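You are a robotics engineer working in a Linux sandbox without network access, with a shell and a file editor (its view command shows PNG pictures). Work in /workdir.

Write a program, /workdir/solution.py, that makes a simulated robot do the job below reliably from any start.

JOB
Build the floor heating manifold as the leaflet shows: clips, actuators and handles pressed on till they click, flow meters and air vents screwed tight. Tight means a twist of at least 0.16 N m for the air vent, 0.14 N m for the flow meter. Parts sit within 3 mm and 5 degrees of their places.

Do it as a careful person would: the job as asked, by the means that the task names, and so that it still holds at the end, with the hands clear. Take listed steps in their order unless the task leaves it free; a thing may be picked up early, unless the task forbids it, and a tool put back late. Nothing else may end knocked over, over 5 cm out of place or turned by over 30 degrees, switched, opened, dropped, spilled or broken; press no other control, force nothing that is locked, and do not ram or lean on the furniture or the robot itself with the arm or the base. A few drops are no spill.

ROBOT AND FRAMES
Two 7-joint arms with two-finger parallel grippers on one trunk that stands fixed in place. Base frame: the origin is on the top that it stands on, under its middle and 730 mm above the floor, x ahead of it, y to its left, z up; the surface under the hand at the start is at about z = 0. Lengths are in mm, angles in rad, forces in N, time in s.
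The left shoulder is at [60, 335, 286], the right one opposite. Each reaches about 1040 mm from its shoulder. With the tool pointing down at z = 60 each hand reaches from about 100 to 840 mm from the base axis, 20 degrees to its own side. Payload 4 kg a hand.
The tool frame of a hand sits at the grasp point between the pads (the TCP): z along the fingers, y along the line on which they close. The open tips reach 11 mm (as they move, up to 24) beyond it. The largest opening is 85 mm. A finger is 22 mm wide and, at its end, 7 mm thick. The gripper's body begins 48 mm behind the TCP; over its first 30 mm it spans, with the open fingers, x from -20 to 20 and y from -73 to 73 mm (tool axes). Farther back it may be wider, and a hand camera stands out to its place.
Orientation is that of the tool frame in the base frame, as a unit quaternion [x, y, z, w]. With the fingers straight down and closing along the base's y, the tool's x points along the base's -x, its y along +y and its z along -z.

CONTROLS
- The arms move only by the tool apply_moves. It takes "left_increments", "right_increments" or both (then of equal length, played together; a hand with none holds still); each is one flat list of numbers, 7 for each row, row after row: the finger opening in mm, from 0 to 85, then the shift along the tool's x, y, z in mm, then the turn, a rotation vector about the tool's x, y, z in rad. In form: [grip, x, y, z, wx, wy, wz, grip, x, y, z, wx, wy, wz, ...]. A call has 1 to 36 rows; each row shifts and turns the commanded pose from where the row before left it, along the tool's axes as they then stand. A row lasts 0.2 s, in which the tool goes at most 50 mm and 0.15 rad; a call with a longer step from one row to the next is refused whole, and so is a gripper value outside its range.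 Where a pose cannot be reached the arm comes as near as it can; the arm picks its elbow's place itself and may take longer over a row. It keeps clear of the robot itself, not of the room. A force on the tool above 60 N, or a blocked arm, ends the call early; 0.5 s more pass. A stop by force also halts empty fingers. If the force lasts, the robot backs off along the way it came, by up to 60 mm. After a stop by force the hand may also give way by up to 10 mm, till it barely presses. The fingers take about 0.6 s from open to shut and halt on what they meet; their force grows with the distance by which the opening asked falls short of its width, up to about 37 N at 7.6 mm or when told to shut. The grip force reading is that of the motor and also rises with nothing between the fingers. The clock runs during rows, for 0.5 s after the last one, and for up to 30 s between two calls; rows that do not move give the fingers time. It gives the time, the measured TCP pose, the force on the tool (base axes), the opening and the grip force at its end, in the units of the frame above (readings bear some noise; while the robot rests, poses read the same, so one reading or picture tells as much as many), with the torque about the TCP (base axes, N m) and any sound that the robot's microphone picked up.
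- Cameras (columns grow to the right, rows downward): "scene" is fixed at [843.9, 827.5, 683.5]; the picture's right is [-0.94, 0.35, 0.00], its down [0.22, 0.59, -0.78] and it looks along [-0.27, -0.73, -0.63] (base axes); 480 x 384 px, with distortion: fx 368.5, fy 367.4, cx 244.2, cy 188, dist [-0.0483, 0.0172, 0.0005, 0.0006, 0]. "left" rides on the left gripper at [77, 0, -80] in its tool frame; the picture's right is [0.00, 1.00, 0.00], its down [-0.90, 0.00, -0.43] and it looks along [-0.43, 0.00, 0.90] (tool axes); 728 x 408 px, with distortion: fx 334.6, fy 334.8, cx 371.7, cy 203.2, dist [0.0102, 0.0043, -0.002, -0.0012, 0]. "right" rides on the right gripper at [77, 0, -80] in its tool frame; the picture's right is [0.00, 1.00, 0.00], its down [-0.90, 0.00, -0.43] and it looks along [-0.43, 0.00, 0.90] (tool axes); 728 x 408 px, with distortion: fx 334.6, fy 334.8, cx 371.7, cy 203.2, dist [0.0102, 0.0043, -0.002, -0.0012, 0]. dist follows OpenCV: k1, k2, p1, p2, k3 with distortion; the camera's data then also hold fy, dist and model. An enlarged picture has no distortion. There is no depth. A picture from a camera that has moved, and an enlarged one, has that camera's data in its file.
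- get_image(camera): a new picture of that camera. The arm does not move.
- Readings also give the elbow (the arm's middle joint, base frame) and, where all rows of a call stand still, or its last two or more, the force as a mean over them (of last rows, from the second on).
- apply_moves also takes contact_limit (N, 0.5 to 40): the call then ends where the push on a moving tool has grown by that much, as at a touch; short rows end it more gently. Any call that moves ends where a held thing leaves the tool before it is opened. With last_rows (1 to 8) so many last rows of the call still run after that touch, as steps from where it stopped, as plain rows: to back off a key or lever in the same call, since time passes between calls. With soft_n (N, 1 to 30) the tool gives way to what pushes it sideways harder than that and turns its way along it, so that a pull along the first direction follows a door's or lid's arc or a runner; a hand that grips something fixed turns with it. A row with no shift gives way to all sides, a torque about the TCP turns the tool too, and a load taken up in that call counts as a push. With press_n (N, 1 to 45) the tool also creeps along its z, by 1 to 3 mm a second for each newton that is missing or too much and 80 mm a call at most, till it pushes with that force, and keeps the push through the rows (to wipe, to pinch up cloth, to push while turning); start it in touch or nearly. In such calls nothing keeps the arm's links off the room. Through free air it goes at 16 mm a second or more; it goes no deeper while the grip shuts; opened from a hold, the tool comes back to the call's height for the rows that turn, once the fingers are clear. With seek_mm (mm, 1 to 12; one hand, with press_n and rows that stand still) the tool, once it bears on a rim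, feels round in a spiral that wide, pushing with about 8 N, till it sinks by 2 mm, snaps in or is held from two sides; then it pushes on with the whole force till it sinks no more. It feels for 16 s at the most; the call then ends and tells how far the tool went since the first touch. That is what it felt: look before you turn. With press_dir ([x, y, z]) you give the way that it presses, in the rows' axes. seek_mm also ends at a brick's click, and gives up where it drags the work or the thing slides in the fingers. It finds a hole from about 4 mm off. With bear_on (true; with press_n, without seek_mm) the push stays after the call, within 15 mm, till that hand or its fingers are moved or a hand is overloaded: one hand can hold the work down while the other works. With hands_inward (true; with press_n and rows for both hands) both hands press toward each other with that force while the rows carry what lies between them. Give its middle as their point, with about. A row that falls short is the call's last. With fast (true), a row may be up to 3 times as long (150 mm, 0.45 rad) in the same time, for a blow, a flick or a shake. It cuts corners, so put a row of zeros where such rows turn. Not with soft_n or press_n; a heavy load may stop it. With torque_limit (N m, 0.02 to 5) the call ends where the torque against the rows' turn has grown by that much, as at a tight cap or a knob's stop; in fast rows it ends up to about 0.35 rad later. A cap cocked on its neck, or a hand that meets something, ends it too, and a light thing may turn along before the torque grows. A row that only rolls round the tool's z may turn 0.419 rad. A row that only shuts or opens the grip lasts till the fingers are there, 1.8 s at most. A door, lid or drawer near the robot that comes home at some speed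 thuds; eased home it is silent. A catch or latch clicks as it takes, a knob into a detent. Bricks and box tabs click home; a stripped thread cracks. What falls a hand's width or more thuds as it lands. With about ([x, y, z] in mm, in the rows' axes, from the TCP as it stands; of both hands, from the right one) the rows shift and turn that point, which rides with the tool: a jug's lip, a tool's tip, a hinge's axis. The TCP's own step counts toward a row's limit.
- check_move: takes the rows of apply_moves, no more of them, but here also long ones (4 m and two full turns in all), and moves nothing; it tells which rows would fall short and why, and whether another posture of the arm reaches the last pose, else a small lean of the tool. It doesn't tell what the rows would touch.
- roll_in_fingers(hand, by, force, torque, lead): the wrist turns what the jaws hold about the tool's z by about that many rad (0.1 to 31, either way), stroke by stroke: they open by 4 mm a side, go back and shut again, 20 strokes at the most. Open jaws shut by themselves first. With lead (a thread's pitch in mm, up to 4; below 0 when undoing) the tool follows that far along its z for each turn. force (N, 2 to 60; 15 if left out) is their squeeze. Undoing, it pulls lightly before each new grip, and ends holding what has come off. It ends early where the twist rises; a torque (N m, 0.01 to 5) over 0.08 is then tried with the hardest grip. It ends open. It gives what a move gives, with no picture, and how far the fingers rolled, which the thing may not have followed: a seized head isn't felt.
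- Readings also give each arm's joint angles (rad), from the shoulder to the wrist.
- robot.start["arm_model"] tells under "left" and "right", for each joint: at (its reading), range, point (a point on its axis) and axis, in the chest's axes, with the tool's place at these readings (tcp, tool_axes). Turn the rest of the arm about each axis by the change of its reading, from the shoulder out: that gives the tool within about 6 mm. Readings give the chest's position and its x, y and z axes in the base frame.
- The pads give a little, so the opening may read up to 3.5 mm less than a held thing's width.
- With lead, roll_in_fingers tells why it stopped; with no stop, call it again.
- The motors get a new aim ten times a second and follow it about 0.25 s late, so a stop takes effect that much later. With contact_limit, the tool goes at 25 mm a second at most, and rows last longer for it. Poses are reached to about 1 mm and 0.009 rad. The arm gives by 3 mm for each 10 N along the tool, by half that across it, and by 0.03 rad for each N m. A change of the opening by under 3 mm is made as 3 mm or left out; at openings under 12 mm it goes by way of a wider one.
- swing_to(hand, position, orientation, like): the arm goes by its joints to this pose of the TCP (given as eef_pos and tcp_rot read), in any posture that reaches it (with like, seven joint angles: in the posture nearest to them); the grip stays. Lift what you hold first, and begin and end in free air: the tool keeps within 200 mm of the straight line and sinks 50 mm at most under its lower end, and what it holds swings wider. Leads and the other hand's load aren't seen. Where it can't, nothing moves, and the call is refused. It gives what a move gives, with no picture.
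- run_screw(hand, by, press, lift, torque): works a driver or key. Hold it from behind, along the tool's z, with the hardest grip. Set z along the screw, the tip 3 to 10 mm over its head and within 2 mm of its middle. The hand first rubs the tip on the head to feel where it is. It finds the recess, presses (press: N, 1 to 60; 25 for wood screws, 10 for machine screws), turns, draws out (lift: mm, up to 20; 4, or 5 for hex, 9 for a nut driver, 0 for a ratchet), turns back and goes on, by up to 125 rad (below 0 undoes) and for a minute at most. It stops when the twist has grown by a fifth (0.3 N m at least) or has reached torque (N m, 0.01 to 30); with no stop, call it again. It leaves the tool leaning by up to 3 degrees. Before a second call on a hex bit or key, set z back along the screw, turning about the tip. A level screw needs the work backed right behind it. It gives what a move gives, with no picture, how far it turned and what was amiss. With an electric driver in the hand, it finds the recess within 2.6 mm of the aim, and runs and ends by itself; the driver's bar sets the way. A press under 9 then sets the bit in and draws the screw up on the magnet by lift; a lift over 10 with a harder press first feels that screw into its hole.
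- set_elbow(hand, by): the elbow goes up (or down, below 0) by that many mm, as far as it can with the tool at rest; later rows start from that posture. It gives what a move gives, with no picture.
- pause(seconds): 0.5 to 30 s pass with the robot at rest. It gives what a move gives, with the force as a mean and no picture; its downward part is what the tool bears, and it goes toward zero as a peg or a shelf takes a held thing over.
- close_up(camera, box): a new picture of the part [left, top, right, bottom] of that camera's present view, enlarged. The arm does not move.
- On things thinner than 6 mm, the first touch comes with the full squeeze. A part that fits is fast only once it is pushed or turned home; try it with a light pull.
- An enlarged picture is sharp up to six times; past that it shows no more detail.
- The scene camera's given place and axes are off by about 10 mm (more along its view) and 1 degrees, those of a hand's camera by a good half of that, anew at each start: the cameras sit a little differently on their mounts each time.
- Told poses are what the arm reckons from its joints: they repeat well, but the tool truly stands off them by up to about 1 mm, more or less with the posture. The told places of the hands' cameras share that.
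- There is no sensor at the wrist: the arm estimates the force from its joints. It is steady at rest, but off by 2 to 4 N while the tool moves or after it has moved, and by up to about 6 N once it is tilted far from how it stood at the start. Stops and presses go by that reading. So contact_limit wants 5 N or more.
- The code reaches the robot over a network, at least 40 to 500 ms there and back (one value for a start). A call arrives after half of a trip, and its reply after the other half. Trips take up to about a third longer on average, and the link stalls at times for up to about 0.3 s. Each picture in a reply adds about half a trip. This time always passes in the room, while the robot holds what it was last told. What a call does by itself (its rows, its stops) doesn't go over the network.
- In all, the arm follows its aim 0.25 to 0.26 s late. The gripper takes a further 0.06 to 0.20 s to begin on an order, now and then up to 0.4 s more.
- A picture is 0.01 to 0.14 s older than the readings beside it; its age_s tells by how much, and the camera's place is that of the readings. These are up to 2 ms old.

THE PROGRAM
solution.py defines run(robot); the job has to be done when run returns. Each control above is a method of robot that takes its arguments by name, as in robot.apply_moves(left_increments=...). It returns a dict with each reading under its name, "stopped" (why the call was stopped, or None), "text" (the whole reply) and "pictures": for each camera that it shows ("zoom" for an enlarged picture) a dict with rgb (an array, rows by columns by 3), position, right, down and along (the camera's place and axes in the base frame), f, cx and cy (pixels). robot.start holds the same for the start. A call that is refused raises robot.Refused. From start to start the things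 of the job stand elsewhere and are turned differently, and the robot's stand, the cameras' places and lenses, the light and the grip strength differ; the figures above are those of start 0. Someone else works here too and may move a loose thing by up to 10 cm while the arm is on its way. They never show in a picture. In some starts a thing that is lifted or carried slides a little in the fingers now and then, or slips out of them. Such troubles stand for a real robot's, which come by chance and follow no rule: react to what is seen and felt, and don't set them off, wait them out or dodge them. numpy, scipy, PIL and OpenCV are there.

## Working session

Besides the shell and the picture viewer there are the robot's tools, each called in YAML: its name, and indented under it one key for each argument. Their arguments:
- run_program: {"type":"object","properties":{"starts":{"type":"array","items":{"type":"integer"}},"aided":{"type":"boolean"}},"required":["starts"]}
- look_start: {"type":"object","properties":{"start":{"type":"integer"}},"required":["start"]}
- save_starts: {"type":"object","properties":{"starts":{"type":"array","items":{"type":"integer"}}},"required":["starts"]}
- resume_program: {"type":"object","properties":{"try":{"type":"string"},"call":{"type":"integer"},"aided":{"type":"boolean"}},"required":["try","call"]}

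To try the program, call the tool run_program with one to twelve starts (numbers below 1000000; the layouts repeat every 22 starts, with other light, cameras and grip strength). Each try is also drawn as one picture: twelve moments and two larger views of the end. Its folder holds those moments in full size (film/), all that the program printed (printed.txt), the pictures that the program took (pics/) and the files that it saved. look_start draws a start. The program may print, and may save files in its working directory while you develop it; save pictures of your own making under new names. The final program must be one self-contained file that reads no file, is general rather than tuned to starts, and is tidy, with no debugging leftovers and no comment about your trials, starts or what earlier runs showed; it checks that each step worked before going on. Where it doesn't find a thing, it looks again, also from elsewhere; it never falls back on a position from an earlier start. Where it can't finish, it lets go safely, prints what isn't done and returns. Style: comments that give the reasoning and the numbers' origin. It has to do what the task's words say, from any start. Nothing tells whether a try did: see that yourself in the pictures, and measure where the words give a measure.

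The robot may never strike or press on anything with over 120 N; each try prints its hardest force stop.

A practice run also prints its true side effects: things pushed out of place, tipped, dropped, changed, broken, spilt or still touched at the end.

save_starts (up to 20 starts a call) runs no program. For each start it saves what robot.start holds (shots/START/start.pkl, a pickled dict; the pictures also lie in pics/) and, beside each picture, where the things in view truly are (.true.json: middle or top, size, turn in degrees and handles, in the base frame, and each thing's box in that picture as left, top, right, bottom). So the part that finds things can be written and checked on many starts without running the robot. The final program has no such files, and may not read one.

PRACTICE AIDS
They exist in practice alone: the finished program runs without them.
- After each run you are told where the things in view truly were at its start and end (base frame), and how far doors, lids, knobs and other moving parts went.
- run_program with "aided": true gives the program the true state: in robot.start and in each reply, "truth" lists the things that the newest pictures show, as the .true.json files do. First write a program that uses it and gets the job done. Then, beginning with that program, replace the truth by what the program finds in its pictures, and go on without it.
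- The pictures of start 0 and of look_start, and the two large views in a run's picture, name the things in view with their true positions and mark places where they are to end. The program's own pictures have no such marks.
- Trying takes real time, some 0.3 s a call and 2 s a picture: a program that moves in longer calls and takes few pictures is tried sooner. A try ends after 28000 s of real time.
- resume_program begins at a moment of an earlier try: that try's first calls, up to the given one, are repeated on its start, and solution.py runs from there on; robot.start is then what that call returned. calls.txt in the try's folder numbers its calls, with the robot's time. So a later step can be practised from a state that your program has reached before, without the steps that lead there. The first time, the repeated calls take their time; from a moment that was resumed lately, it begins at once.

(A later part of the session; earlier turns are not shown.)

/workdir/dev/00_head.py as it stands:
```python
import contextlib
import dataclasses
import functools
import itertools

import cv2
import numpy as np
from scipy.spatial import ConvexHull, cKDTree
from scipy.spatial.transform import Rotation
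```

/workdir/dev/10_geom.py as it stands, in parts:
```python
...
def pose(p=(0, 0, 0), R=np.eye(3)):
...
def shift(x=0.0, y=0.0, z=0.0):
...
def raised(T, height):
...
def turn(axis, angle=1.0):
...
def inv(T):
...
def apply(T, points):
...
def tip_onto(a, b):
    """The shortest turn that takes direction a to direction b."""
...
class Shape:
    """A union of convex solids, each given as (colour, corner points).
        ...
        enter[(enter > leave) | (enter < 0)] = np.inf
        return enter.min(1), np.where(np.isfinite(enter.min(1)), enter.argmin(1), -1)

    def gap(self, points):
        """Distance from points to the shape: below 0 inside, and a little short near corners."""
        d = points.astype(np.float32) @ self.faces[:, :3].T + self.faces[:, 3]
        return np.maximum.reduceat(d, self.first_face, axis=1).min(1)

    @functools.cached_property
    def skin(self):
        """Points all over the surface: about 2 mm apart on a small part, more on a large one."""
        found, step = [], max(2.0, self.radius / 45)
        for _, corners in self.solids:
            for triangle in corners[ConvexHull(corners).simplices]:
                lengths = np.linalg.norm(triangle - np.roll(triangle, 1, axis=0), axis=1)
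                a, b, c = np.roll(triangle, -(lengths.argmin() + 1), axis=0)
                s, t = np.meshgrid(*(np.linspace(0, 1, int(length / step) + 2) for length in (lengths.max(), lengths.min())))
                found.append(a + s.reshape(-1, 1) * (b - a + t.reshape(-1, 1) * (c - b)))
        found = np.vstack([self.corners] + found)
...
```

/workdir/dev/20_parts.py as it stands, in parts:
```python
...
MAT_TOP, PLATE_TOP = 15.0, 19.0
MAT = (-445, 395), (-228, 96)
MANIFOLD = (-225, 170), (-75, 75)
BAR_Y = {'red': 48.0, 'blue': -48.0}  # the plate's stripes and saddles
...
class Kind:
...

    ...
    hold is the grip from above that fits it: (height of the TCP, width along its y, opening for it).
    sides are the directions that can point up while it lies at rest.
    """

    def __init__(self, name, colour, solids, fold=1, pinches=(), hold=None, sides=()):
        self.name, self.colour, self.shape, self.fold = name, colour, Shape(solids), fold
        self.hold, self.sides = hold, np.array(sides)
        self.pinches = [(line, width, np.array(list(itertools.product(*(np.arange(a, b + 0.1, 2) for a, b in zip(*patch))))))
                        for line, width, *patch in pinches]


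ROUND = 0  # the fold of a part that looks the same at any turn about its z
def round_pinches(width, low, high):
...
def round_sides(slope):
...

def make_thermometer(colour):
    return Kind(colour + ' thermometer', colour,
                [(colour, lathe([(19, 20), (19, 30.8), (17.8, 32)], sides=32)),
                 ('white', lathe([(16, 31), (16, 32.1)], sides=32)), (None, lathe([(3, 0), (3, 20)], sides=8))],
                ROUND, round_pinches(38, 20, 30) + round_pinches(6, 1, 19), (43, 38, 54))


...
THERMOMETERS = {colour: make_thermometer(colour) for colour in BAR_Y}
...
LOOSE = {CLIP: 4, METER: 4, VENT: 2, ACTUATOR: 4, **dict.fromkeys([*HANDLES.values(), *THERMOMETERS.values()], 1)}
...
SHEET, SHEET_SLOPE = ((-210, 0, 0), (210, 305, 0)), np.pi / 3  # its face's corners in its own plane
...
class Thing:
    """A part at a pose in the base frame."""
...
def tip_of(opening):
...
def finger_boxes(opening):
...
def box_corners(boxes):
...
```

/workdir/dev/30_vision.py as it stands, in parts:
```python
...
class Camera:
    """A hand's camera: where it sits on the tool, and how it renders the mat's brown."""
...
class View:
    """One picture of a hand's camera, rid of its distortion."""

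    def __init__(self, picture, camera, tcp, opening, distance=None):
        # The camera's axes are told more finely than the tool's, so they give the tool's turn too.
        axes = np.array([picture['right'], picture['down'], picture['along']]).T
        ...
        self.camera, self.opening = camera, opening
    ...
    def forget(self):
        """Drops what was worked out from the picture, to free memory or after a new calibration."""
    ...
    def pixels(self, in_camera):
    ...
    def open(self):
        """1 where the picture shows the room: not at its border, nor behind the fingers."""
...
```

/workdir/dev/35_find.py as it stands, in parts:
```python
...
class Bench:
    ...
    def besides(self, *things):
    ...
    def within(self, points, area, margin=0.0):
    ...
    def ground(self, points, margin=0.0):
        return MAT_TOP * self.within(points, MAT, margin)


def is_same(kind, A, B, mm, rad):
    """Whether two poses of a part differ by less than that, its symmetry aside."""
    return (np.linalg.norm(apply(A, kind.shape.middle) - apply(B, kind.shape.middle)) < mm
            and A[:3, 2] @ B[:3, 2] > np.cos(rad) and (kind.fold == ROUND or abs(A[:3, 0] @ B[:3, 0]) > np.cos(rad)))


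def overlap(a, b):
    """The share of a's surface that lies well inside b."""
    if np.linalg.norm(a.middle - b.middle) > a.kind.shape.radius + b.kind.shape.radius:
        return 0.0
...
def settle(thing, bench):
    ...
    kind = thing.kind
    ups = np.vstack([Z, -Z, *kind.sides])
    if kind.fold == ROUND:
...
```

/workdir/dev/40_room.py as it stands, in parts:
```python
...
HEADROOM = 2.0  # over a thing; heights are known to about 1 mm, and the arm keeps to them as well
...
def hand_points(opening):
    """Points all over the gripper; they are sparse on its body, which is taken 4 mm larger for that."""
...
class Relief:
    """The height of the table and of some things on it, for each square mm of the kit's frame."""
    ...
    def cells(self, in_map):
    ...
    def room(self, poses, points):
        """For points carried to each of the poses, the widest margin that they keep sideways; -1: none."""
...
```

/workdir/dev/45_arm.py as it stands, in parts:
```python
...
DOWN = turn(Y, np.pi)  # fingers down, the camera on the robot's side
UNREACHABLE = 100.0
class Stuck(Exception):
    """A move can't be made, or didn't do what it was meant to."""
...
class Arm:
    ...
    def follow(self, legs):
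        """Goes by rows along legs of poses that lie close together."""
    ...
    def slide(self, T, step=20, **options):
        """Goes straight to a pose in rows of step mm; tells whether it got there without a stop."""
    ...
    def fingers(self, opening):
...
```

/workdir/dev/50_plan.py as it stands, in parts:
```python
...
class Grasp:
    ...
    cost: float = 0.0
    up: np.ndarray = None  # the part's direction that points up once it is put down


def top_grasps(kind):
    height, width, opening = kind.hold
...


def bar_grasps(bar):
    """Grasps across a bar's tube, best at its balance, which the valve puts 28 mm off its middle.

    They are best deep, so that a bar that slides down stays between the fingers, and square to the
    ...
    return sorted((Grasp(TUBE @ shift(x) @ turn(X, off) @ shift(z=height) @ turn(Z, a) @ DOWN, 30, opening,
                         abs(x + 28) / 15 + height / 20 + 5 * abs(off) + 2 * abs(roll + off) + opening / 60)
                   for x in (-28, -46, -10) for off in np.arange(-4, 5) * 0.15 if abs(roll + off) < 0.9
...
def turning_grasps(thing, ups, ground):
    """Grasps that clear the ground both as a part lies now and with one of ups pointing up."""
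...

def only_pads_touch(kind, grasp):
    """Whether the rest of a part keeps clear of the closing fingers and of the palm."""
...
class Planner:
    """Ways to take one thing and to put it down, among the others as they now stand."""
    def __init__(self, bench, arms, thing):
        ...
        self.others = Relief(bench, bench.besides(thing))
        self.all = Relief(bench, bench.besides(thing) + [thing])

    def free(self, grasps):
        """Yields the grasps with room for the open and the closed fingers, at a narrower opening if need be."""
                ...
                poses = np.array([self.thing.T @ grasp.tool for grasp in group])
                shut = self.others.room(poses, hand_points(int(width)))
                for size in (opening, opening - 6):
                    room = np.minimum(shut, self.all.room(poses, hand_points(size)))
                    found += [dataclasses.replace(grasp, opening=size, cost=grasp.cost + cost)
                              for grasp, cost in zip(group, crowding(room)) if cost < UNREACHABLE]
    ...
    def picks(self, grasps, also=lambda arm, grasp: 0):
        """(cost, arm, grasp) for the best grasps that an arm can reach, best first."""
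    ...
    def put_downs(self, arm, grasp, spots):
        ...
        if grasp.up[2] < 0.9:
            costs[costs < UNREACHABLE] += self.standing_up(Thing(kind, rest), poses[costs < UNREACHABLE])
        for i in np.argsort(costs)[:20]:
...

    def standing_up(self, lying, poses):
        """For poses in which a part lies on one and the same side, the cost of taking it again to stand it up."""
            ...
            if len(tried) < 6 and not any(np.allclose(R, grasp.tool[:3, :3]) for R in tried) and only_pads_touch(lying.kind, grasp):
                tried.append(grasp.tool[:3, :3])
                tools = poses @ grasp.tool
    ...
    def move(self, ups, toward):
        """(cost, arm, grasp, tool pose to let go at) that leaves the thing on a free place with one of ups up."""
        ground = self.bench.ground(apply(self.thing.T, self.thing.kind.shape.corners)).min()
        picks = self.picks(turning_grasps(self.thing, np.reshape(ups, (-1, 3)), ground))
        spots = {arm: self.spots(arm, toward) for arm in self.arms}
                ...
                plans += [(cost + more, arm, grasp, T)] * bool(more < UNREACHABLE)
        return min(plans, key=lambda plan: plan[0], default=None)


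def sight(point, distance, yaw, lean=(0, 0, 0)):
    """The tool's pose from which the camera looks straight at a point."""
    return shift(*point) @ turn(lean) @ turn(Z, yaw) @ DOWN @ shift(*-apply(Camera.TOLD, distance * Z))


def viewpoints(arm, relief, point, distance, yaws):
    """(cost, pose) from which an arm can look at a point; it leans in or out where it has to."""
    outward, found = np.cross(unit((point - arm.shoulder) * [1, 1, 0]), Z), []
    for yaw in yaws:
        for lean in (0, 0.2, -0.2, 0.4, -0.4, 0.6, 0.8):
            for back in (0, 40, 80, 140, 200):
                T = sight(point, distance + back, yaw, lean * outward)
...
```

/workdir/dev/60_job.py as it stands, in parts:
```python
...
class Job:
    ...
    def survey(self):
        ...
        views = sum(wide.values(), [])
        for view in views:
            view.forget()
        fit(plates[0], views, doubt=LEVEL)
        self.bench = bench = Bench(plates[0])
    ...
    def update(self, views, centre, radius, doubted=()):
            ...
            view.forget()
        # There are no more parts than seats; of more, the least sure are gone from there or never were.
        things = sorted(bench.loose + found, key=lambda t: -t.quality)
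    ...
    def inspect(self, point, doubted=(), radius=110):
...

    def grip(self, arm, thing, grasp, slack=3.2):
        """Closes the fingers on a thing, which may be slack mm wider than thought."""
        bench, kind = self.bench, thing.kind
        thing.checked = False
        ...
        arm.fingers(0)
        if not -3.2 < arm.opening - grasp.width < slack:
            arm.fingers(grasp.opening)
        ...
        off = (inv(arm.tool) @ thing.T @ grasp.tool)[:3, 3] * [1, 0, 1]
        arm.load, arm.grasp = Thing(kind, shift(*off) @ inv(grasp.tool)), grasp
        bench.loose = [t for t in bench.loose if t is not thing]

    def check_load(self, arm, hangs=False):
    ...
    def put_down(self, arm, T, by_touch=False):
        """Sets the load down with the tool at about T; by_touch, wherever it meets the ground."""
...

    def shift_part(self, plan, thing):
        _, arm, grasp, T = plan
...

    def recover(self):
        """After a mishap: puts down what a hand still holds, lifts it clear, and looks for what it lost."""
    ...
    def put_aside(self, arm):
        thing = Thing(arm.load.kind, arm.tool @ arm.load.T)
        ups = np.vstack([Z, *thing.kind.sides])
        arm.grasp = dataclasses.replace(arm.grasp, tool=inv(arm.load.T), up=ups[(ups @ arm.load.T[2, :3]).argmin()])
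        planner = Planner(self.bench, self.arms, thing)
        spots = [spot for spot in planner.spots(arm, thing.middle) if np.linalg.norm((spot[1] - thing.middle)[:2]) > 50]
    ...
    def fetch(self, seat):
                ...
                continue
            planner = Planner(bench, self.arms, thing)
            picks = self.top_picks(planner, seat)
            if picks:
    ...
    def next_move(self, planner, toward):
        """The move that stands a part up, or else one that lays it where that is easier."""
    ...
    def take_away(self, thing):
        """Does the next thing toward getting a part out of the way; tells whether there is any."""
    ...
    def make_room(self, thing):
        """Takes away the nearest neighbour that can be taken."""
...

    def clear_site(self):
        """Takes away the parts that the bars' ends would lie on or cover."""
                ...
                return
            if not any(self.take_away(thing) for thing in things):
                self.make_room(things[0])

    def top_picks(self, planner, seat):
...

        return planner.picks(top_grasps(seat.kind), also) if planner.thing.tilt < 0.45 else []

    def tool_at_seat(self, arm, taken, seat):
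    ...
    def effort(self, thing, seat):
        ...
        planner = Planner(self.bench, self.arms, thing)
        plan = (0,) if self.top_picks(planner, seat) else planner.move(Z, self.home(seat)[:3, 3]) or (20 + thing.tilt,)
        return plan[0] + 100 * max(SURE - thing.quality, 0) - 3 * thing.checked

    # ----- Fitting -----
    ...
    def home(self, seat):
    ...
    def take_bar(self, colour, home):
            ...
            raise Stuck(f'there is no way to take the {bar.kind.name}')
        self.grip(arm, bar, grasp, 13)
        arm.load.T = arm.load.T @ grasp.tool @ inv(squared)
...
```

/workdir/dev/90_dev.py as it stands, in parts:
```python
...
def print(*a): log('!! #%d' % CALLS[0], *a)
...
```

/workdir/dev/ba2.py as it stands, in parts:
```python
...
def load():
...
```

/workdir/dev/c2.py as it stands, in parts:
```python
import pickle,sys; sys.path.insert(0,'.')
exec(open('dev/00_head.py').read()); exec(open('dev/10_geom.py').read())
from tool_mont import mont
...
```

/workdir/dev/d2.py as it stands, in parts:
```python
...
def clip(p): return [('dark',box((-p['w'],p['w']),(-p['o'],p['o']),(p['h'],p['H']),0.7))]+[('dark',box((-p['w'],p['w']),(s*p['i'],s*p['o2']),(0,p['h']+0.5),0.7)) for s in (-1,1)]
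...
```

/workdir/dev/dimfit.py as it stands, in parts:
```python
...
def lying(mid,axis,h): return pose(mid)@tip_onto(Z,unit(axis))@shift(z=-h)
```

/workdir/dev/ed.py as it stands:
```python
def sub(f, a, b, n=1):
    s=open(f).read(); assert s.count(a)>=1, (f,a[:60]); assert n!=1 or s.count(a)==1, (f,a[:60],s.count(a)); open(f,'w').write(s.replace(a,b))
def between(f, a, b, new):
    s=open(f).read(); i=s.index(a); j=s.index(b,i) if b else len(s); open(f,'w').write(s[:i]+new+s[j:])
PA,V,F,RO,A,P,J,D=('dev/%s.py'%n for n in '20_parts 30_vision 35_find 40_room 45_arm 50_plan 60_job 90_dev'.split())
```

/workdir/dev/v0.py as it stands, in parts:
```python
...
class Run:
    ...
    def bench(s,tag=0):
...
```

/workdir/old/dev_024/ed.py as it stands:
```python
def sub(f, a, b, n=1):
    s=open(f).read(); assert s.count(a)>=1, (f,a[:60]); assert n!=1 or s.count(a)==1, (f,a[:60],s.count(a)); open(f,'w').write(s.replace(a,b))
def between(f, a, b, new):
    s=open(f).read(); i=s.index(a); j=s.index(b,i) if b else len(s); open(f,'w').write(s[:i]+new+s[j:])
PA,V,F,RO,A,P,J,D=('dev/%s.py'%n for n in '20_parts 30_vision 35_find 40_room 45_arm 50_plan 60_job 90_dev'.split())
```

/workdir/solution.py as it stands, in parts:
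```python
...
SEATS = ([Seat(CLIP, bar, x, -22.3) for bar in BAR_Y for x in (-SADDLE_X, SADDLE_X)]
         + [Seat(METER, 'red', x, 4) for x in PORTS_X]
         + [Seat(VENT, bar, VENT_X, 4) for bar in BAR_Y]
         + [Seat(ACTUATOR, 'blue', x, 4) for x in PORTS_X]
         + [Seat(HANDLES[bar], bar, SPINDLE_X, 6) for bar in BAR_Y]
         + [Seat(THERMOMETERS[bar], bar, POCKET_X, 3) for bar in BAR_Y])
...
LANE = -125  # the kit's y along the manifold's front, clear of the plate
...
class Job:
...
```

```bash
cd /workdir && cat > dev/t20.py <<'EOF'
# how often can the planner take a part that lies in or beside the manifold?
exec(open('dev/v0.py').read())
START=pickle.load(open(sorted(glob.glob('shots/*/start.pkl'))[0],'rb'))
class Fake: start=START
r=Run(sys.argv[1]); rng=np.random.default_rng(int(sys.argv[2]))
def setup(n):
    b=r.bench(0); j=Job(Fake()); j.bench=b; b.loose=[]
    for c in BAR_Y: b.bars[c].T=b.frame@shift(0,BAR_Y[c],77)
    b.fitted=[Thing(s.kind,j.home(s)) for s in SEATS[:n]]; j.to_do=SEATS[n:]; b.reserved=(-280,220),(LANE,130)
    for a in j.arms: a.to_leaflet=inv(b.furniture[-1].T@turn(X,SHEET_SLOPE))
    return j,b
def drop(kind,b,x0,ys):
    while True:
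        ups=np.vstack([Z,-Z]) if not len(kind.sides) or rng.random()<0.15 else kind.sides
        up=ups[rng.integers(len(ups))]
        if kind in THERMOMETERS.values(): up=-Z if rng.random()<0.5 else round_sides(-0.7)[0]*[1,1,1]
        T=turn(Z,rng.uniform(0,7))@tip_onto(up,Z)@shift(*-kind.shape.middle)
        x,y=x0+rng.normal(0,35),rng.uniform(*ys); T=raised(T,-apply(T,kind.shape.corners)[:,2].min())
        for z in (15,19):
            t=Thing(kind,b.frame@shift(x,y,z+0.3)@T)
            if all(o.kind.shape.gap(apply(inv(o.T)@t.T,kind.shape.skin)).min()>0 for o in b.fixed): return t,(x,y)
if __name__=='__main__':
  for ys in ((-30,30),(-95,-55)):
    for n in (1,4,5,7,8,9,10,12,13,14,15,16,17):
        j,b=setup(n); seat=SEATS[n]; res=[]
        for k in range(10):
            t,xy=drop(seat.kind,b,seat.x,ys); b.loose=[t]; p=Planner(b,j.arms,t)
            ok=bool(j.top_picks(p,seat)) or bool(j.next_move(p,t.middle)); res.append(ok)
        print(ys,seat,sum(res),flush=True)
EOF
(OMP_NUM_THREADS=1 python3 dev/t20.py 024_start10 0 > v/a.txt 2>&1 & OMP_NUM_THREADS=1 python3 dev/t20.py 024_start12 1 > v/b.txt 2>&1; wait); paste v/a.txt <(awk '{print $NF}' v/b.txt)
```

```text
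(-30, 30) clip at 110 mm on the flow bar 5	0
(-30, 30) flow meter at 75 mm on the flow bar 3	5
(-30, 30) flow meter at 25 mm on the flow bar 1	8
(-30, 30) flow meter at -75 mm on the flow bar 2	2
(-30, 30) air vent at 145 mm on the flow bar 4	8
(-30, 30) air vent at 145 mm on the return bar 5	8
(-30, 30) actuator at 75 mm on the return bar 0	2
(-30, 30) actuator at -25 mm on the return bar 1	2
(-30, 30) actuator at -75 mm on the return bar 4	1
(-30, 30) red handle at -193 mm on the flow bar 4	5
(-30, 30) blue handle at -193 mm on the return bar 5	3
(-30, 30) red thermometer at -143 mm on the flow bar 0	0
(-30, 30) blue thermometer at -143 mm on the return bar 0	1
(-95, -55) clip at 110 mm on the flow bar 7	10
(-95, -55) flow meter at 75 mm on the flow bar 6	7
(-95, -55) flow meter at 25 mm on the flow bar 7	8
(-95, -55) flow meter at -75 mm on the flow bar 9	8
(-95, -55) air vent at 145 mm on the flow bar 10	10
(-95, -55) air vent at 145 mm on the return bar 10	10
(-95, -55) actuator at 75 mm on the return bar 9	4
(-95, -55) actuator at -25 mm on the return bar 9	10
(-95, -55) actuator at -75 mm on the return bar 10	9
(-95, -55) red handle at -193 mm on the flow bar 7	5
(-95, -55) blue handle at -193 mm on the return bar 5	5
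(-95, -55) red thermometer at -143 mm on the flow bar 3	1
(-95, -55) blue thermometer at -143 mm on the return bar 4	3
```

```bash
cd /workdir && cp -r dev old/dev_025pre && f=$(ls shots/0/pics/*left*.true.json 2>/dev/null | head -1); ls shots/0 shots/0/pics; python3 - <<'EOF'
import json,glob
f=sorted(glob.glob('/workdir/shots/0/**/*scene*.true.json',recursive=True))[0]
d=json.load(open(f))
for t in (d if isinstance(d,list) else d.get('things',d)): print(str(t)[:260])
EOF
cat dev/e1.py; grep -n "truth" dev/x*.py dev/t*.py | head
```

```text
shots/0:
pics
start.pkl

shots/0/pics:
000_left.json
000_left.png
000_left.true.json
000_right.json
000_right.png
000_right.true.json
000_scene.json
000_scene.png
000_scene.true.json
{'name': 'flow bar', 'centre': [582.0, 40.0, 52.0], 'size': [377.0, 30.0, 68.0], 'yaw': 90.0, 'tilt': 0, 'foot_top_z': [18.0, 86.0], 'box': [209, 132, 267, 220]}
{'name': 'dial thermometer', 'centre': [642.0, 383.0, 36.0], 'size': [38.0, 38.0, 32.0], 'yaw': 90.0, 'tilt': 0, 'foot_top_z': [20.0, 52.0], 'box': [255, 263, 274, 282]}
{'name': 'return bar', 'centre': [648.0, 40.0, 52.0], 'size': [377.0, 30.0, 68.0], 'yaw': 90.0, 'tilt': 0, 'foot_top_z': [18.0, 86.0], 'box': [189, 136, 242, 228]}
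{'name': 'dial thermometer', 'centre': [642.0, 313.0, 36.0], 'size': [38.0, 38.0, 32.0], 'yaw': 90.0, 'tilt': 0, 'foot_top_z': [20.0, 52.0], 'box': [243, 241, 260, 257]}
{'name': 'saddle clip', 'centre': [623.0, -399.0, 22.0], 'size': [18.0, 48.0, 28.0], 'yaw': 18.0, 'tilt': 160, 'foot_top_z': [0.0, 44.0], 'box': [178, 108, 190, 117]}
{'name': 'saddle clip', 'centre': [692.0, -388.0, 9.0], 'size': [18.0, 48.0, 28.0], 'yaw': 155.0, 'tilt': 90, 'foot_top_z': [0.0, 18.0], 'box': [159, 115, 174, 126]}
{'name': 'saddle clip', 'centre': [593.0, -297.0, 24.0], 'size': [18.0, 48.0, 28.0], 'yaw': -21.0, 'tilt': 90, 'foot_top_z': [15.0, 33.0], 'box': [194, 118, 204, 129]}
{'name': 'saddle clip', 'centre': [672.0, -190.0, 24.0], 'size': [18.0, 48.0, 28.0], 'yaw': 29.0, 'tilt': 90, 'foot_top_z': [15.0, 33.0], 'box': [175, 138, 192, 149]}
{'name': 'flow meter', 'centre': [333.0, 303.0, 11.0], 'size': [25.0, 25.0, 56.0], 'yaw': 172.0, 'tilt': 97, 'foot_top_z': [-7.0, 29.0], 'box': [354, 208, 372, 230]}
{'name': 'flow meter', 'centre': [508.0, 519.0, 11.0], 'size': [25.0, 25.0, 56.0], 'yaw': -48.0, 'tilt': 97, 'foot_top_z': [-5.0, 27.0], 'box': [344, 302, 360, 330]}
{'name': 'flow meter', 'centre': [421.0, 269.0, 26.0], 'size': [25.0, 25.0, 56.0], 'yaw': -43.0, 'tilt': 97, 'foot_top_z': [10.0, 43.0], 'box': [316, 208, 340, 222]}
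{'name': 'flow meter', 'centre': [412.0, 416.0, 26.0], 'size': [25.0, 25.0, 56.0], 'yaw': -175.0, 'tilt': 97, 'foot_top_z': [8.0, 45.0], 'box': [357, 247, 374, 271]}
{'name': 'air vent', 'centre': [554.0, 279.0, 30.0], 'size': [30.0, 30.0, 50.0], 'yaw': -159.0, 'tilt': 90, 'foot_top_z': [12.0, 47.0], 'box': [270, 223, 290, 241]}
{'name': 'air vent', 'centre': [477.0, 402.0, 30.0], 'size': [30.0, 30.0, 50.0], 'yaw': -158.0, 'tilt': 90, 'foot_top_z': [13.0, 47.0], 'box': [326, 252, 349, 272]}
{'name': 'loop actuator', 'centre': [485.0, -222.0, 40.0], 'size': [38.0, 38.0, 50.0], 'yaw': 90.0, 'tilt': 0, 'foot_top_z': [15.0, 65.0], 'box': [230, 115, 242, 132]}
{'name': 'loop actuator', 'centre': [497.0, -413.0, 19.0], 'size': [38.0, 38.0, 50.0], 'yaw': -87.0, 'tilt': 91, 'foot_top_z': [-5.0, 43.0], 'box': [209, 99, 223, 111]}
def EXTRA(j):
    for seat in [SEATS[1], SEATS[14], SEATS[8]]:
        j.persist(seat, lambda: j.mount(j.fetch(seat), seat)); j.to_do.remove(seat)
    a = j.busy[0]; a.slide(raised(a.aim, a.aim[2,3]*0 + 123 - a.aim[2,3]), 5, contact_limit=8)
    for tq in (0.4, 0.6, 0.9):
        a.note(j.robot.roll_in_fingers(hand=a.side, by=3, force=20, torque=tq, lead=1.5))
dev/x0.py:6:    extra=[l for l in d['text'].split('\n') if not l.startswith(('left','right','clock','chest','truth'))]
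dev/x0.py:7:    keys={k:v for k,v in d.items() if not k.startswith(('left','right','clock','chest','truth','text','pictures','stopped'))}
dev/x0.py:18:def truth(robot,name,near):
dev/x0.py:19:    T=robot.get_image(camera='scene')['truth']; T=T['things'] if isinstance(T,dict) else T
dev/x1.py:4:    t=truth(robot,'saddle clip',[593,-297,24]); az=np.radians(t['yaw']); zc=np.array([np.cos(az),np.sin(az),0])
dev/x1.py:9:    t=truth(robot,'saddle clip',[520,-290,24])
dev/x1.py:19:    rep(R,still(R,1,66),'open'); R.go(R.p+[0,0,90]); truth(robot,'saddle clip',[407,-42,70]); truth(robot,'flow bar',[407,-42,70])
dev/x1.py:24:    t=truth(robot,'flow meter',[470,330,43]); robot.get_image(camera='left')
dev/t3.py:12:    for t in S['truth']:
dev/t5.py:7:    for t in S['truth']:
```

```bash
cd /workdir && cat > /tmp/ed3.py <<'EOF'
exec(open('dev/ed.py').read())
# ---- parts
sub(PA, """    sides are the directions that can point up while it lies at rest.
    \"\"\"

    def __init__(self, name, colour, solids, fold=1, pinches=(), hold=None, sides=()):
        self.name, self.colour, self.shape, self.fold = name, colour, Shape(solids), fold
        self.hold, self.sides = hold, np.array(sides)
""", """    Of the directions that can point up while it is at rest, the ready ones allow that grip, and the sides don't.
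    \"\"\"

    def __init__(self, name, colour, solids, fold=1, pinches=(), hold=None, sides=(), ready=(Z,)):
        self.name, self.colour, self.shape, self.fold = name, colour, Shape(solids), fold
        self.hold, self.sides, self.ready = hold, np.array(sides), np.array(ready)
""")
sub(PA, """def make_thermometer(colour):
""", """def make_thermometer(colour):
    \"\"\"A thermometer stands only in a hole.  Elsewhere it rests aslant, on its rim and the tip of its stem.\"\"\"
""")
sub(PA, "round_pinches(6, 1, 19), (43, 38, 54))", "round_pinches(6, 1, 19), (43, 38, 54),\n                round_sides(0), round_sides(-np.arctan2(19 - 3, 20)))")
# ---- bench
sub(F, """        return MAT_TOP * self.within(points, MAT, margin)
""", """        return MAT_TOP * self.within(points, MAT, margin)

    def way_out(self, thing):
        \"\"\"The shift that takes a part out from under a bar; none, for most.\"\"\"
        for bar in self.bars.values():
            x, y, z = apply(inv(bar.T) @ thing.T, thing.kind.shape.skin).T
            side = np.sign(y.mean())
            depth = (17 - side * y[(x > -217) & (x < 160) & (z < -20)]).max(initial=0)
            if depth and thing.kind in LOOSE:
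                return shift(*depth * side * bar.T[:3, 1])
        return np.eye(4)
""")
sub(F, "ups = np.vstack([Z, -Z, *kind.sides])", "ups = np.vstack([Z, -Z, *kind.sides, *kind.ready])")
# ---- plan
sub(P, """    up: np.ndarray = None  # the part's direction that points up once it is put down
""", """    up: np.ndarray = None  # the part's direction that points up once it is put down
    slack: float = 3.2  # how far from that width the fingers may halt
""")
between(P, "def top_grasps(kind):", "\n\ndef bar_grasps", """def top_grasps(kind, up=Z):
    \"\"\"The grasps with which a part is fitted; best are those that close along the level while up points up.\"\"\"
    height, width, opening = kind.hold
    tools = [shift(z=height) @ turn(Z, a) @ DOWN for a in np.arange(0, 2 * np.pi, np.pi / (12 if kind.fold == ROUND else 1))]
    return sorted((Grasp(tool, width, opening, 3 * abs(up @ tool[:3, 1])) for tool in tools), key=lambda grasp: grasp.cost)
""")
sub(P, "2 * abs(roll + off) + opening / 60)", "2 * abs(roll + off) + opening / 60, slack=13)")
sub(P, """def only_pads_touch(""", """def rough_grasps(thing, frame):
    \"\"\"Grasps along any level line, for a part in a tight place; it may turn between the closing fingers.\"\"\"
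    found = []
    for yaw, lean in itertools.product(np.radians(np.arange(0, 360, 15)), np.radians(np.arange(-30, 31, 10))):
        tool = inv(thing.T) @ pose(thing.middle, frame[:3, :3]) @ turn(Z, yaw) @ turn(Y, lean) @ DOWN
        skin = apply(inv(tool), thing.kind.shape.skin)
        for sideways in (0, -6, 6, -12, 12):
            strip = skin[np.abs(skin[:, 0] - sideways) < 13]
            for deep in range(18, -12, -3):  # how far past the part's middle the pads reach
                held = strip[strip[:, 2] < deep + 2]
                if len(held) < 20 or held[:, 2].min() > deep - 5 or np.ptp(held[:, 1]) < 0.9 * np.ptp(strip[:, 1]):
                    break
                low, high = held[:, 1].min(), held[:, 1].max()
                a, b = held[held[:, 1] < low + 1][:, ::2], held[held[:, 1] > high - 1][:, ::2]  # where the pads touch it
                askew = np.maximum(a.min(0) - b.max(0), b.min(0) - a.max(0)).clip(0).sum() / (high - low)
                width = 4 * int((high - low) / 4 + 1)
                cost = 4 * askew + abs(sideways) / 10 + 2 * lean ** 2 + max(6 - deep, 0) / 4
                found.append(Grasp(tool @ shift(sideways, (low + high) / 2, deep - tip_of(width)), width, width + 14, cost, slack=width - 2))
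    return sorted(found, key=lambda grasp: grasp.cost)


def only_pads_touch(""")
sub(P, """        self.all = Relief(bench, bench.besides(thing) + [thing])
""", """        self.all = Relief(bench, bench.besides(thing) + [thing])
        self.way_out = bench.way_out(thing)
""")
sub(P, """                shut = self.others.room(poses, hand_points(int(width)))
""", """                shut = self.others.room(poses, hand_points(int(width)))
                if self.way_out[:3, 3].any():
                    shut = np.minimum(shut, self.others.room(self.way_out @ poses, hand_points(int(width))))
""")
sub(P, "costs[costs < UNREACHABLE] += self.standing_up(", "costs[costs < UNREACHABLE] += self.taking_again(")
between(P, "    def standing_up(", "                tried.append(grasp.tool[:3, :3])", """    def taking_again(self, lying, poses):
        \"\"\"For poses in which a part lies one and the same way, the cost of the grasp that has to follow.\"\"\"
        kind, up = lying.kind, lying.T[2, :3]
        costs, tried = np.full(len(poses), UNREACHABLE), []
        for grasp in top_grasps(kind, up) if (kind.ready @ up).max() > 0.99 else turning_grasps(lying, kind.ready, 0):
            if len(poses) and len(tried) < 6 and not any(np.allclose(R, grasp.tool[:3, :3]) for R in tried) and only_pads_touch(kind, grasp):
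""")
sub(P, "turning_grasps(self.thing, np.reshape(ups, (-1, 3)), ground)", "turning_grasps(self.thing, ups, ground)")
# ---- job
sub(J, """    def grip(self, arm, thing, grasp, slack=3.2):
        \"\"\"Closes the fingers on a thing, which may be slack mm wider than thought.\"\"\"
""", """    def grip(self, arm, thing, grasp):
""")
sub(J, "if not -3.2 < arm.opening - grasp.width < slack:", "if abs(arm.opening - grasp.width) > grasp.slack:")
sub(J, """        arm.load, arm.grasp = Thing(kind, shift(*off) @ inv(grasp.tool)), grasp
        bench.loose = [t for t in bench.loose if t is not thing]
""", """        arm.load = Thing(kind, shift(*off) @ inv(grasp.tool))
        arm.grasp = dataclasses.replace(grasp, width=min(grasp.width, arm.opening + 1))
        bench.loose = [t for t in bench.loose if t is not thing]
        if (way_out := bench.way_out(thing))[:3, 3].any():
            arm.slide(raised(way_out @ arm.aim, 1.5), 2.5, contact_limit=10)
""")
sub(J, "self.grip(arm, bar, grasp, 13)", "self.grip(arm, bar, grasp)")
between(J, "    def shift_part(", "    def recover(", "")
sub(J, """        ups = np.vstack([Z, *thing.kind.sides])
        arm.grasp = dataclasses.replace(arm.grasp, tool=inv(arm.load.T), up=ups[(ups @ arm.load.T[2, :3]).argmin()])
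""", """        ups = np.vstack([thing.kind.ready, thing.kind.sides])
        _, across, along = arm.load.T[:3, :3] @ ups.T  # best is the hand upright and closing along the level
        arm.grasp = dataclasses.replace(arm.grasp, tool=inv(arm.load.T), up=ups[(along + np.abs(across)).argmin()])
""")
between(J, "            planner = Planner(bench, self.arms, thing)\n            picks = self.top_picks(planner, seat)", "    def clear_site(", """            picks = self.top_picks(Planner(bench, self.arms, thing), seat)
            if picks:
                _, arm, grasp = picks[0]
                self.grip(arm, thing, grasp)
                return arm
            self.shift_part(thing, self.home(seat)[:3, 3])
        raise Stuck(f'no {kind.name} could be stood up')

    def shift_part(self, thing, toward):
        \"\"\"Does the next thing toward having a part upright on a free place.

        That is to move it, or else a neighbour that is in the way, or else either with a rough grasp.
        \"\"\"
        near = sorted(self.bench.loose, key=lambda t: np.linalg.norm(t.middle - thing.middle))[:4]
        near = [t for t in near if np.linalg.norm(t.middle - thing.middle) < 110]
        for plan, part in itertools.product((Planner.next_move, Planner.rough_move), near):
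            if move := plan(Planner(self.bench, self.arms, part), toward if part is thing else part.middle):
                if not part.checked:
                    return self.inspect(part.middle, [part])
                _, arm, grasp, T = move
                self.grip(arm, part, grasp)
                return self.put_aside(arm) if T is None else self.put_down(arm, T)
        thing.checked = False
        raise Stuck(f'there is no way to take the {thing.kind.name}')

""")
sub(J, """            if not any(self.take_away(thing) for thing in things):
                self.make_room(things[0])
""", """            self.shift_part(things[0], things[0].middle)
""")
sub(J, """        return planner.picks(top_grasps(seat.kind), also) if planner.thing.tilt < 0.45 else []
""", """        up = planner.thing.T[2, :3]
        return planner.picks(top_grasps(seat.kind, up), also) if up[2] > np.cos(np.arccos(seat.kind.ready[0, 2]) + 0.45) else []
""")
sub(J, """        \"\"\"About how hard a part is to get at; one that has just been checked is preferred, a doubtful one isn't.\"\"\"""",
"""        \"\"\"About how hard a part is to get at.  A doubtful one comes last, and one that fell into the manifold first.\"\"\"""")
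sub(J, "planner.move(Z, self.home(seat)[:3, 3]) or (20 + thing.tilt,)", "planner.move(seat.kind.ready, self.home(seat)[:3, 3]) or (20 + thing.tilt,)")
sub(J, " - 3 * thing.checked\n", " - 3 * thing.checked - 25 * self.bench.within(thing.middle, MANIFOLD, -20)\n")
sub(P, """        return min(plans, key=lambda plan: plan[0], default=None)
""", """        return min(plans, key=lambda plan: plan[0], default=None)

    def next_move(self, toward):
        \"\"\"The move that stands the thing up, or else one that lays it where that is easier.\"\"\"
        stand = self.move(self.thing.kind.ready, toward)
        if stand and stand[0] < 10:
            return stand
        lay = self.move(self.thing.kind.sides, toward)
        return lay if lay and (not stand or lay[0] + 4 < stand[0]) else stand

    def rough_move(self, _):
        \"\"\"A move that only gets the thing out; where it is put down is left open.\"\"\"
        return next((pick + (None,) for pick in self.picks(rough_grasps(self.thing, self.bench.frame))), None)
""")
EOF
python3 /tmp/ed3.py && python3 - <<'EOF'
exec(open('/workdir/dev/ed.py').read())
import os; os.chdir('/workdir')
f='dev/t20.py'
sub(f,"ok=bool(j.top_picks(p,seat)) or bool(j.next_move(p,t.middle)); res.append(ok)","ok='T' if j.top_picks(p,seat) else 'm' if p.next_move(t.middle) else 'r' if p.rough_move(0) else '-'; res.append(ok)")
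sub(f,"print(ys,seat,sum(res),flush=True)","print(ys,seat,'%.0fs'%(time.time()-t0),''.join(sorted(res)),flush=True)")
sub(f,"res=[]","res=[]; t0=time.time()")
sub(f,"else round_sides(-0.7)[0]*[1,1,1]","else kind.ready[0]")
sub(f,"up=-Z if rng.random()<0.5","up=-Z if rng.random()<0.3")
sub(f,"((-30,30),(-95,-55))","((-30,30),(-95,-55),(-200,-100))")
EOF
(OMP_NUM_THREADS=1 timeout 560 python3 dev/t20.py 024_start10 0 > v/a.txt 2>&1 & OMP_NUM_THREADS=1 timeout 560 python3 dev/t20.py 024_start12 1 > v/b.txt 2>&1; wait); paste v/a.txt <(awk '{print $NF}' v/b.txt)
```

```text
(-30, 30) clip at 110 mm on the flow bar 27s mmmmrrrrrr	rrrrrrrrrr
(-30, 30) flow meter at 75 mm on the flow bar 34s ---mmmrrrr	-mmmmmrrrr
(-30, 30) flow meter at 25 mm on the flow bar 31s ---mrrrrrr	-mmmmmmrrr
(-30, 30) flow meter at -75 mm on the flow bar 30s ----mmrrrr	-------mmr
(-30, 30) air vent at 145 mm on the flow bar 30s --mmmmrrrr	mmmmmmmmrr
(-30, 30) air vent at 145 mm on the return bar 25s mmmmmrrrrr	--mmmmmmmm
(-30, 30) actuator at 75 mm on the return bar 33s rrrrrrrrrr	mmrrrrrrrr
(-30, 30) actuator at -25 mm on the return bar 37s mrrrrrrrrr	-mmrrrrrrr
(-30, 30) actuator at -75 mm on the return bar 36s mmmmrrrrrr	mrrrrrrrrr
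(-30, 30) red handle at -193 mm on the flow bar 23s -mmmrrrrrr	mmmmrrrrrr
(-30, 30) blue handle at -193 mm on the return bar 21s --mmmmmrrr	---mmmrrrr
(-30, 30) red thermometer at -143 mm on the flow bar 34s -----mmrrr	-------rrr
(-30, 30) blue thermometer at -143 mm on the return bar 31s ------mmmr	-------Tmr
(-95, -55) clip at 110 mm on the flow bar 28s mmmmmmmmmr	mmmmmmmmmr
(-95, -55) flow meter at 75 mm on the flow bar 32s -mmmmmmmrr	mmmmmmmmmr
(-95, -55) flow meter at 25 mm on the flow bar 24s -mmmmmmmmr	-Tmmmmmrrr
(-95, -55) flow meter at -75 mm on the flow bar 30s mmmmmmmmmr	--mmmmmmmm
(-95, -55) air vent at 145 mm on the flow bar 23s mmmmmmmmmm	mmmmmmmmmm
(-95, -55) air vent at 145 mm on the return bar 26s mmmmmmmmmm	mmmmmmmmmm
```

```bash
cd /workdir && paste v/a.txt <(awk '{print $NF}' v/b.txt) | tail -8; grep -n "def shift_part" -A22 dev/60_job.py; pgrep -fa t20
```

```text
(-30, 30) red thermometer at -143 mm on the flow bar 34s -----mmrrr	-------rrr
(-30, 30) blue thermometer at -143 mm on the return bar 31s ------mmmr	-------Tmr
(-95, -55) clip at 110 mm on the flow bar 28s mmmmmmmmmr	mmmmmmmmmr
(-95, -55) flow meter at 75 mm on the flow bar 32s -mmmmmmmrr	mmmmmmmmmr
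(-95, -55) flow meter at 25 mm on the flow bar 24s -mmmmmmmmr	-Tmmmmmrrr
(-95, -55) flow meter at -75 mm on the flow bar 30s mmmmmmmmmr	--mmmmmmmm
(-95, -55) air vent at 145 mm on the flow bar 23s mmmmmmmmmm	mmmmmmmmmm
(-95, -55) air vent at 145 mm on the return bar 26s mmmmmmmmmm	mmmmmmmmmm
330:    def shift_part(self, thing, toward):
331-        """Does the next thing toward having a part upright on a free place.
332-
333-        That is to move it, or else a neighbour that is in the way, or else either with a rough grasp.
334-        """
335-        near = sorted(self.bench.loose, key=lambda t: np.linalg.norm(t.middle - thing.middle))[:4]
336-        near = [t for t in near if np.linalg.norm(t.middle - thing.middle) < 110]
337-        for plan, part in itertools.product((Planner.next_move, Planner.rough_move), near):
338-            if move := plan(Planner(self.bench, self.arms, part), toward if part is thing else part.middle):
339-                if not part.checked:
340-                    return self.inspect(part.middle, [part])
341-                _, arm, grasp, T = move
342-                self.grip(arm, part, grasp)
343-                return self.put_aside(arm) if T is None else self.put_down(arm, T)
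344-        thing.checked = False
345-        raise Stuck(f'there is no way to take the {thing.kind.name}')
346-
347-    def clear_site(self):
348-        """Takes away the parts that the bars' ends would lie on or cover."""
349-        bench = self.bench
350-        self.inspect(apply(bench.frame, (SPINDLE_X, 0, 30)))
351-        for _ in range(12):
352-            sites = [((-242, 180), (y - 38, y + 38)) for y in BAR_Y.values()]
```

```bash
cd /workdir && cat > dev/t21.py <<'EOF'
src=open('dev/t20.py').read().split("if __name__")[0]; exec(src)
for n in map(int,sys.argv[3:]):
    j,b=setup(n); seat=SEATS[n]
    for k in range(10):
        t,xy=drop(seat.kind,b,seat.x,(-30,30)); b.loose=[t]; p=Planner(b,j.arms,t)
        if p.rough_move(0): continue
        G=rough_grasps(t,b.frame); best=[]
        for g in G:
            T=t.T@g.tool; pts=hand_points(g.opening-6); q=apply(p.all.to_map@T,pts); d=p.all.maps[1].ravel()[p.all.cells(q)]-q[:,2]+HEADROOM
            best.append((d.max(),pts[d.argmax()].round(),(q[d.argmax()]+[*Relief.CORNER,0]).round(),min(a.cost(T) for a in j.arms) if d.max()<10 else -1,g.width))
        best.sort(key=lambda x:x[0]); up=(inv(b.frame)@t.T)[:3,2]
        print(seat.kind.name,np.round(xy),'axis',up.round(1),'out %.0f'%np.linalg.norm(p.way_out[:3,3]),len(G),'free',sum(x[0]<=0 for x in best),'|',*['%.1f %s %s c%.0f w%d;'%x for x in best[:2]],flush=True)
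EOF
(OMP_NUM_THREADS=1 timeout 560 python3 dev/t21.py 024_start10 0 4 5 7 8 > v/a.txt 2>&1 & OMP_NUM_THREADS=1 timeout 560 python3 dev/t21.py 024_start12 1 15 16 17 > v/b.txt 2>&1; wait); cat v/a.txt v/b.txt | cut -c1-230
```

```text
flow meter [58. 15.] axis [-1.   0.2 -0.1] out 0 6862 free 0 | 1.5 [-53. -14. -74.] [ 74.  44. 138.] c0 w56; 4.3 [ 48.  13. -72.] [ 72.  40. 135.] c0 w56;
flow meter [45. 14.] axis [ 1.   0.2 -0.1] out 0 6890 free 0 | 3.8 [-20. -66. -22.] [110.  23.  81.] c0 w60; 3.8 [ 20.  60. -22.] [104.  23.  81.] c0 w60;
flow meter [55. -4.] axis [0. 0. 1.] out 0 3744 free 0 | 1.4 [-20. -64. -15.] [118.  22.  83.] c0 w28; 1.4 [ 20.  56. -15.] [111.  22.  83.] c0 w28;
flow meter [61. -8.] axis [-0.6 -0.8 -0.1] out 4 6892 free 0 | 8.0 [ 20. -50. -16.] [119. -22.  77.] c0 w36; 8.0 [-20.  36. -16.] [105. -22.  77.] c0 w36;
flow meter [ 68. -21.] axis [ 1.  -0.3 -0.1] out 6 6922 free 0 | 15.3 [ 14. -51. -16.] [117. -23.  70.] c-1 w56; 15.3 [-14.  38. -16.] [104. -23.  70.] c-1 w56;
flow meter [36. -5.] axis [-0.8 -0.5 -0.1] out 0 6904 free 0 | 2.3 [ 20. -64. -25.] [109. -22.  82.] c0 w44; 2.3 [-20.  56. -25.] [101. -22.  82.] c0 w44;
flow meter [-79.  -4.] axis [ 0.4 -0.9 -0.1] out 2 6864 free 6 | -3.5 [-20. -27. -42.] [-113.  -22.   88.] c0 w32; -3.5 [ 20.  20. -42.] [-106.  -22.   88.] c0 w32;
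flow meter [-72.  -9.] axis [-0.9  0.4 -0.1] out 0 6862 free 0 | 11.0 [ 44.  49. -72.] [-21.  41. 128.] c-1 w60; 11.0 [-44. -49. -72.] [-21.  41. 128.] c-1 w60;
flow meter [-73.  19.] axis [-0.8  0.5 -0.1] out 9 6910 free 0 | 3.9 [-20. -50. -41.] [-116.  -23.   81.] c0 w48; 3.9 [ 20.  35. -41.] [-102.  -23.   81.] c0 w48;
flow meter [-51. -11.] axis [-0.6 -0.8 -0.1] out 6 6870 free 0 | 6.7 [-44. -21. -72.] [-21.  45. 132.] c0 w36; 6.7 [ 48.  13. -72.] [-29.  49. 132.] c0 w36;
flow meter [-137.   18.] axis [ 0.   1.  -0.1] out 16 6920 free 0 | 3.5 [-20. -33. -15.] [-104.   23.   81.] c0 w28; 3.5 [ 20.  18. -15.] [-119.   23.   81.] c0 w28;
air vent [119.  -1.] axis [-0.2 -1.   0. ] out 0 7486 free 52 | -18.8 [-24.  -7. -44.] [112. -32. 104.] c0 w36; -18.8 [ 24.   7. -44.] [112. -32. 104.] c0 w36;
air vent [137.  13.] axis [0. 1. 0.] out 7 7492 free 14 | -16.2 [ 0. 20. 23.] [157.   1.  41.] c0 w32; -16.2 [  4. -27.  23.] [164.  -3.  41.] c0 w32;
red thermometer [-112.   -6.] axis [-0.1  0.8  0.6] out 0 7196 free 0 | 3.2 [-44. -35. -72.] [-78.  44. 136.] c0 w40; 3.2 [-44. -35. -72.] [-78.  50. 136.] c0 w40;
red thermometer [-113.    8.] axis [ 0.8 -0.1  0.6] out 0 7192 free 0 | 10.1 [-20. -20. -16.] [-119.  -27.   75.] c-1 w32; 10.1 [ 20.  20. -16.] [-119.  -27.   75.] c-1 w32;
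red thermometer [-127.   -3.] axis [ 0.8 -0.2  0.6] out 0 7106 free 0 | 9.9 [-20. -22. -16.] [-104.   24.   75.] c0 w36; 9.9 [ 20.  22. -16.] [-104.   24.   75.] c0 w36;
red thermometer [-130.   18.] axis [-0.7 -0.3  0.6] out 4 7160 free 0 | 9.9 [ 20.  36. -16.] [-100.   26.   75.] c0 w36; 9.9 [-20. -36. -16.] [-100.   26.   75.] c0 w36;
red thermometer [-34. -23.] axis [0.3 0.7 0.6] out 6 7164 free 0 | 14.5 [-44. -49. -72.] [ 17.  50. 124.] c-1 w40; 15.2 [ 48.   0. -72.] [-32.  54. 124.] c-1 w40;
blue thermometer [-192.  -30.] axis [-0.  0. -1.] out 18 5408 free 0 | 7.4 [-20.  37. -17.] [-155.  -31.   69.] c0 w40; 7.4 [ 20. -64. -17.] [-128.  -31.   69.] c0 w40;
blue thermometer [-119.   -3.] axis [0.  0.8 0.6] out 0 7118 free 0 | 3.2 [-44. -49. -72.] [-81.  52. 136.] c0 w40; 3.2 [ 44.  49. -72.] [-81.  52. 136.] c0 w40;
blue thermometer [-103.   -6.] axis [ 0.7 -0.3  0.6] out 0 7106 free 0 | 7.2 [-24.   7. -57.] [-85. -29. 118.] c0 w36; 7.2 [ 24.  -7. -57.] [-85. -29. 118.] c0 w36;
blue thermometer [-199.  -20.] axis [ 0.6 -0.5  0.6] out 13 7140 free 18 | -12.8 [-11. -29.  23.] [-164.    3.   38.] c0 w36; -12.8 [-11.  29.  23.] [-164.  -19.   38.] c0 w36;
blue thermometer [-106.   -5.] axis [ 0. -0. -1.] out 0 5402 free 0 | 11.5 [ 44.  35. -72.] [-84.  47. 127.] c-1 w40; 11.5 [-44. -49. -72.] [-72.  56. 127.] c-1 w40;
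blue thermometer [-141.   13.] axis [0.5 0.6 0.6] out 6 7160 free 6 | -6.4 [-44.  49. -72.] [-86. -43. 136.] c0 w36; -6.4 [ 44. -49. -72.] [-86. -43. 136.] c0 w36;
blue thermometer [-112.   -8.] axis [ 0.  0. -1.] out 0 5392 free 0 | 11.5 [-44. -35. -72.] [-77.  42. 127.] c-1 w40; 11.5 [ 44.  35. -72.] [-77.  42. 127.] c-1 w40;
blue thermometer [-125.  -11.] axis [-0.8 -0.1  0.6] out 1 7182 free 0 | 18.2 [-44. -49. -72.] [-81.  45. 121.] c-1 w40; 18.2 [ 44.  49. -72.] [-81.  45. 121.] c-1 w40;
```

```bash
cd /workdir && cat > /tmp/ed4.py <<'EOF'
exec(open('dev/ed.py').read())
sub('dev/00_head.py', "import contextlib\n", "import contextlib\nimport copy\n")
sub(V, """    @functools.cached_property
    def open(self):
        \"\"\"1 where the picture shows the room: not at its border, nor behind the fingers.\"\"\"
        shown = self.rgba[..., 3] // 255
        for corners in box_corners(finger_boxes(self.opening)):
            hull = cv2.convexHull(self.pixels(apply(inv(self.camera.mount), corners)).astype(np.int32))
            cv2.fillConvexPoly(shown, hull, 0)
""", """    def without(self, things):
        \"\"\"The same picture with some things blanked out, so that they aren't taken for others, nor for their absence.\"\"\"
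        self.forget()
        view = copy.copy(self)
        view.blanks = [apply(inv(self.tool) @ thing.T, corners) for thing in things for _, corners in thing.kind.shape.solids]
        return view

    @functools.cached_property
    def open(self):
        \"\"\"1 where the picture shows the room: not at its border, nor behind the fingers or the blanks.\"\"\"
        shown = self.rgba[..., 3] // 255
        for corners in [*box_corners(finger_boxes(self.opening)), *self.blanks]:
            q = apply(inv(self.camera.mount), corners)
            if q[:, 2].min() > 10:
                cv2.fillConvexPoly(shown, cv2.convexHull(self.pixels(q).astype(np.int32)), 0)
""")
sub(V, """    \"\"\"One picture of a hand's camera, rid of its distortion.\"\"\"
""", """    \"\"\"One picture of a hand's camera, rid of its distortion.\"\"\"

    blanks = ()
""")
sub(J, """        bench = self.bench
        near = [t for t in bench.loose if np.linalg.norm((t.middle - centre)[:2]) < radius""", """        bench = self.bench
        views = [view.without([*bench.bars.values(), *bench.fitted]) for view in views]
        near = [t for t in bench.loose if np.linalg.norm((t.middle - centre)[:2]) < radius""")
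sub(J, """        for view in views:
            view.forget()
        # There are no more parts""", """        # There are no more parts""")
EOF
python3 /tmp/ed4.py && python3 - <<'EOF'
import sys,os; os.chdir('/workdir')
exec(open('dev/v0.py').read())
for w in (0,16,38,85):
    q=apply(inv(Camera.TOLD),box_corners(finger_boxes(w))); print(w,q[...,2].min(1).round())
EOF
cat show.py; sed -n 15,25p dev/x0.py
```

```text
0 [82. 84. 82. 81. 53. 82. 84. 82. 81. 53.]
16 [83. 84. 83. 81. 53. 83. 84. 83. 81. 53.]
38 [81. 82. 81. 80. 53. 81. 82. 81. 80. 53.]
85 [70. 71. 70. 69. 53. 70. 71. 70. 69. 53.]
"""show.py RUN scale cols tag... : views with their fits"""
exec(open('dev/v0.py').read())
r=Run(sys.argv[1]); ims=[]
for tag in map(int,sys.argv[4:]):
    try:
        vs,ts,f=r.fit(tag); ims+=[draw(v,ts,2.5) for v in vs if v.tag==tag or (f['what']=='update' and tag==f['tags'][-1])]
    except IndexError: ims.append(draw(r.view(tag),[]))
mont(ims,int(sys.argv[3]),'v/m1.png',float(sys.argv[2]))
    h=np.array([np.cos(az),np.sin(az),0]); Z=np.array([0,0,1.])
    z=-np.sin(tilt)*h-np.cos(tilt)*Z; x=(-np.cos(tilt)*h+np.sin(tilt)*Z)*(1 if cam_up else -1)
    return np.c_[x,np.cross(z,x),z]
def truth(robot,name,near):
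    T=robot.get_image(camera='scene')['truth']; T=T['things'] if isinstance(T,dict) else T
    t=min([t for t in T if t['name']==name],key=lambda t:np.linalg.norm(np.array(t['centre'])-near)); print('   T',name,t['centre'],t['yaw'],t['tilt']); return t
def settle(A,p,R=None):
    for i in range(3):
        if np.linalg.norm(A.p-p)<0.35: break
        A.go(p,R)
def Rz(a): return Rot.from_euler('z',a).as_matrix()
```

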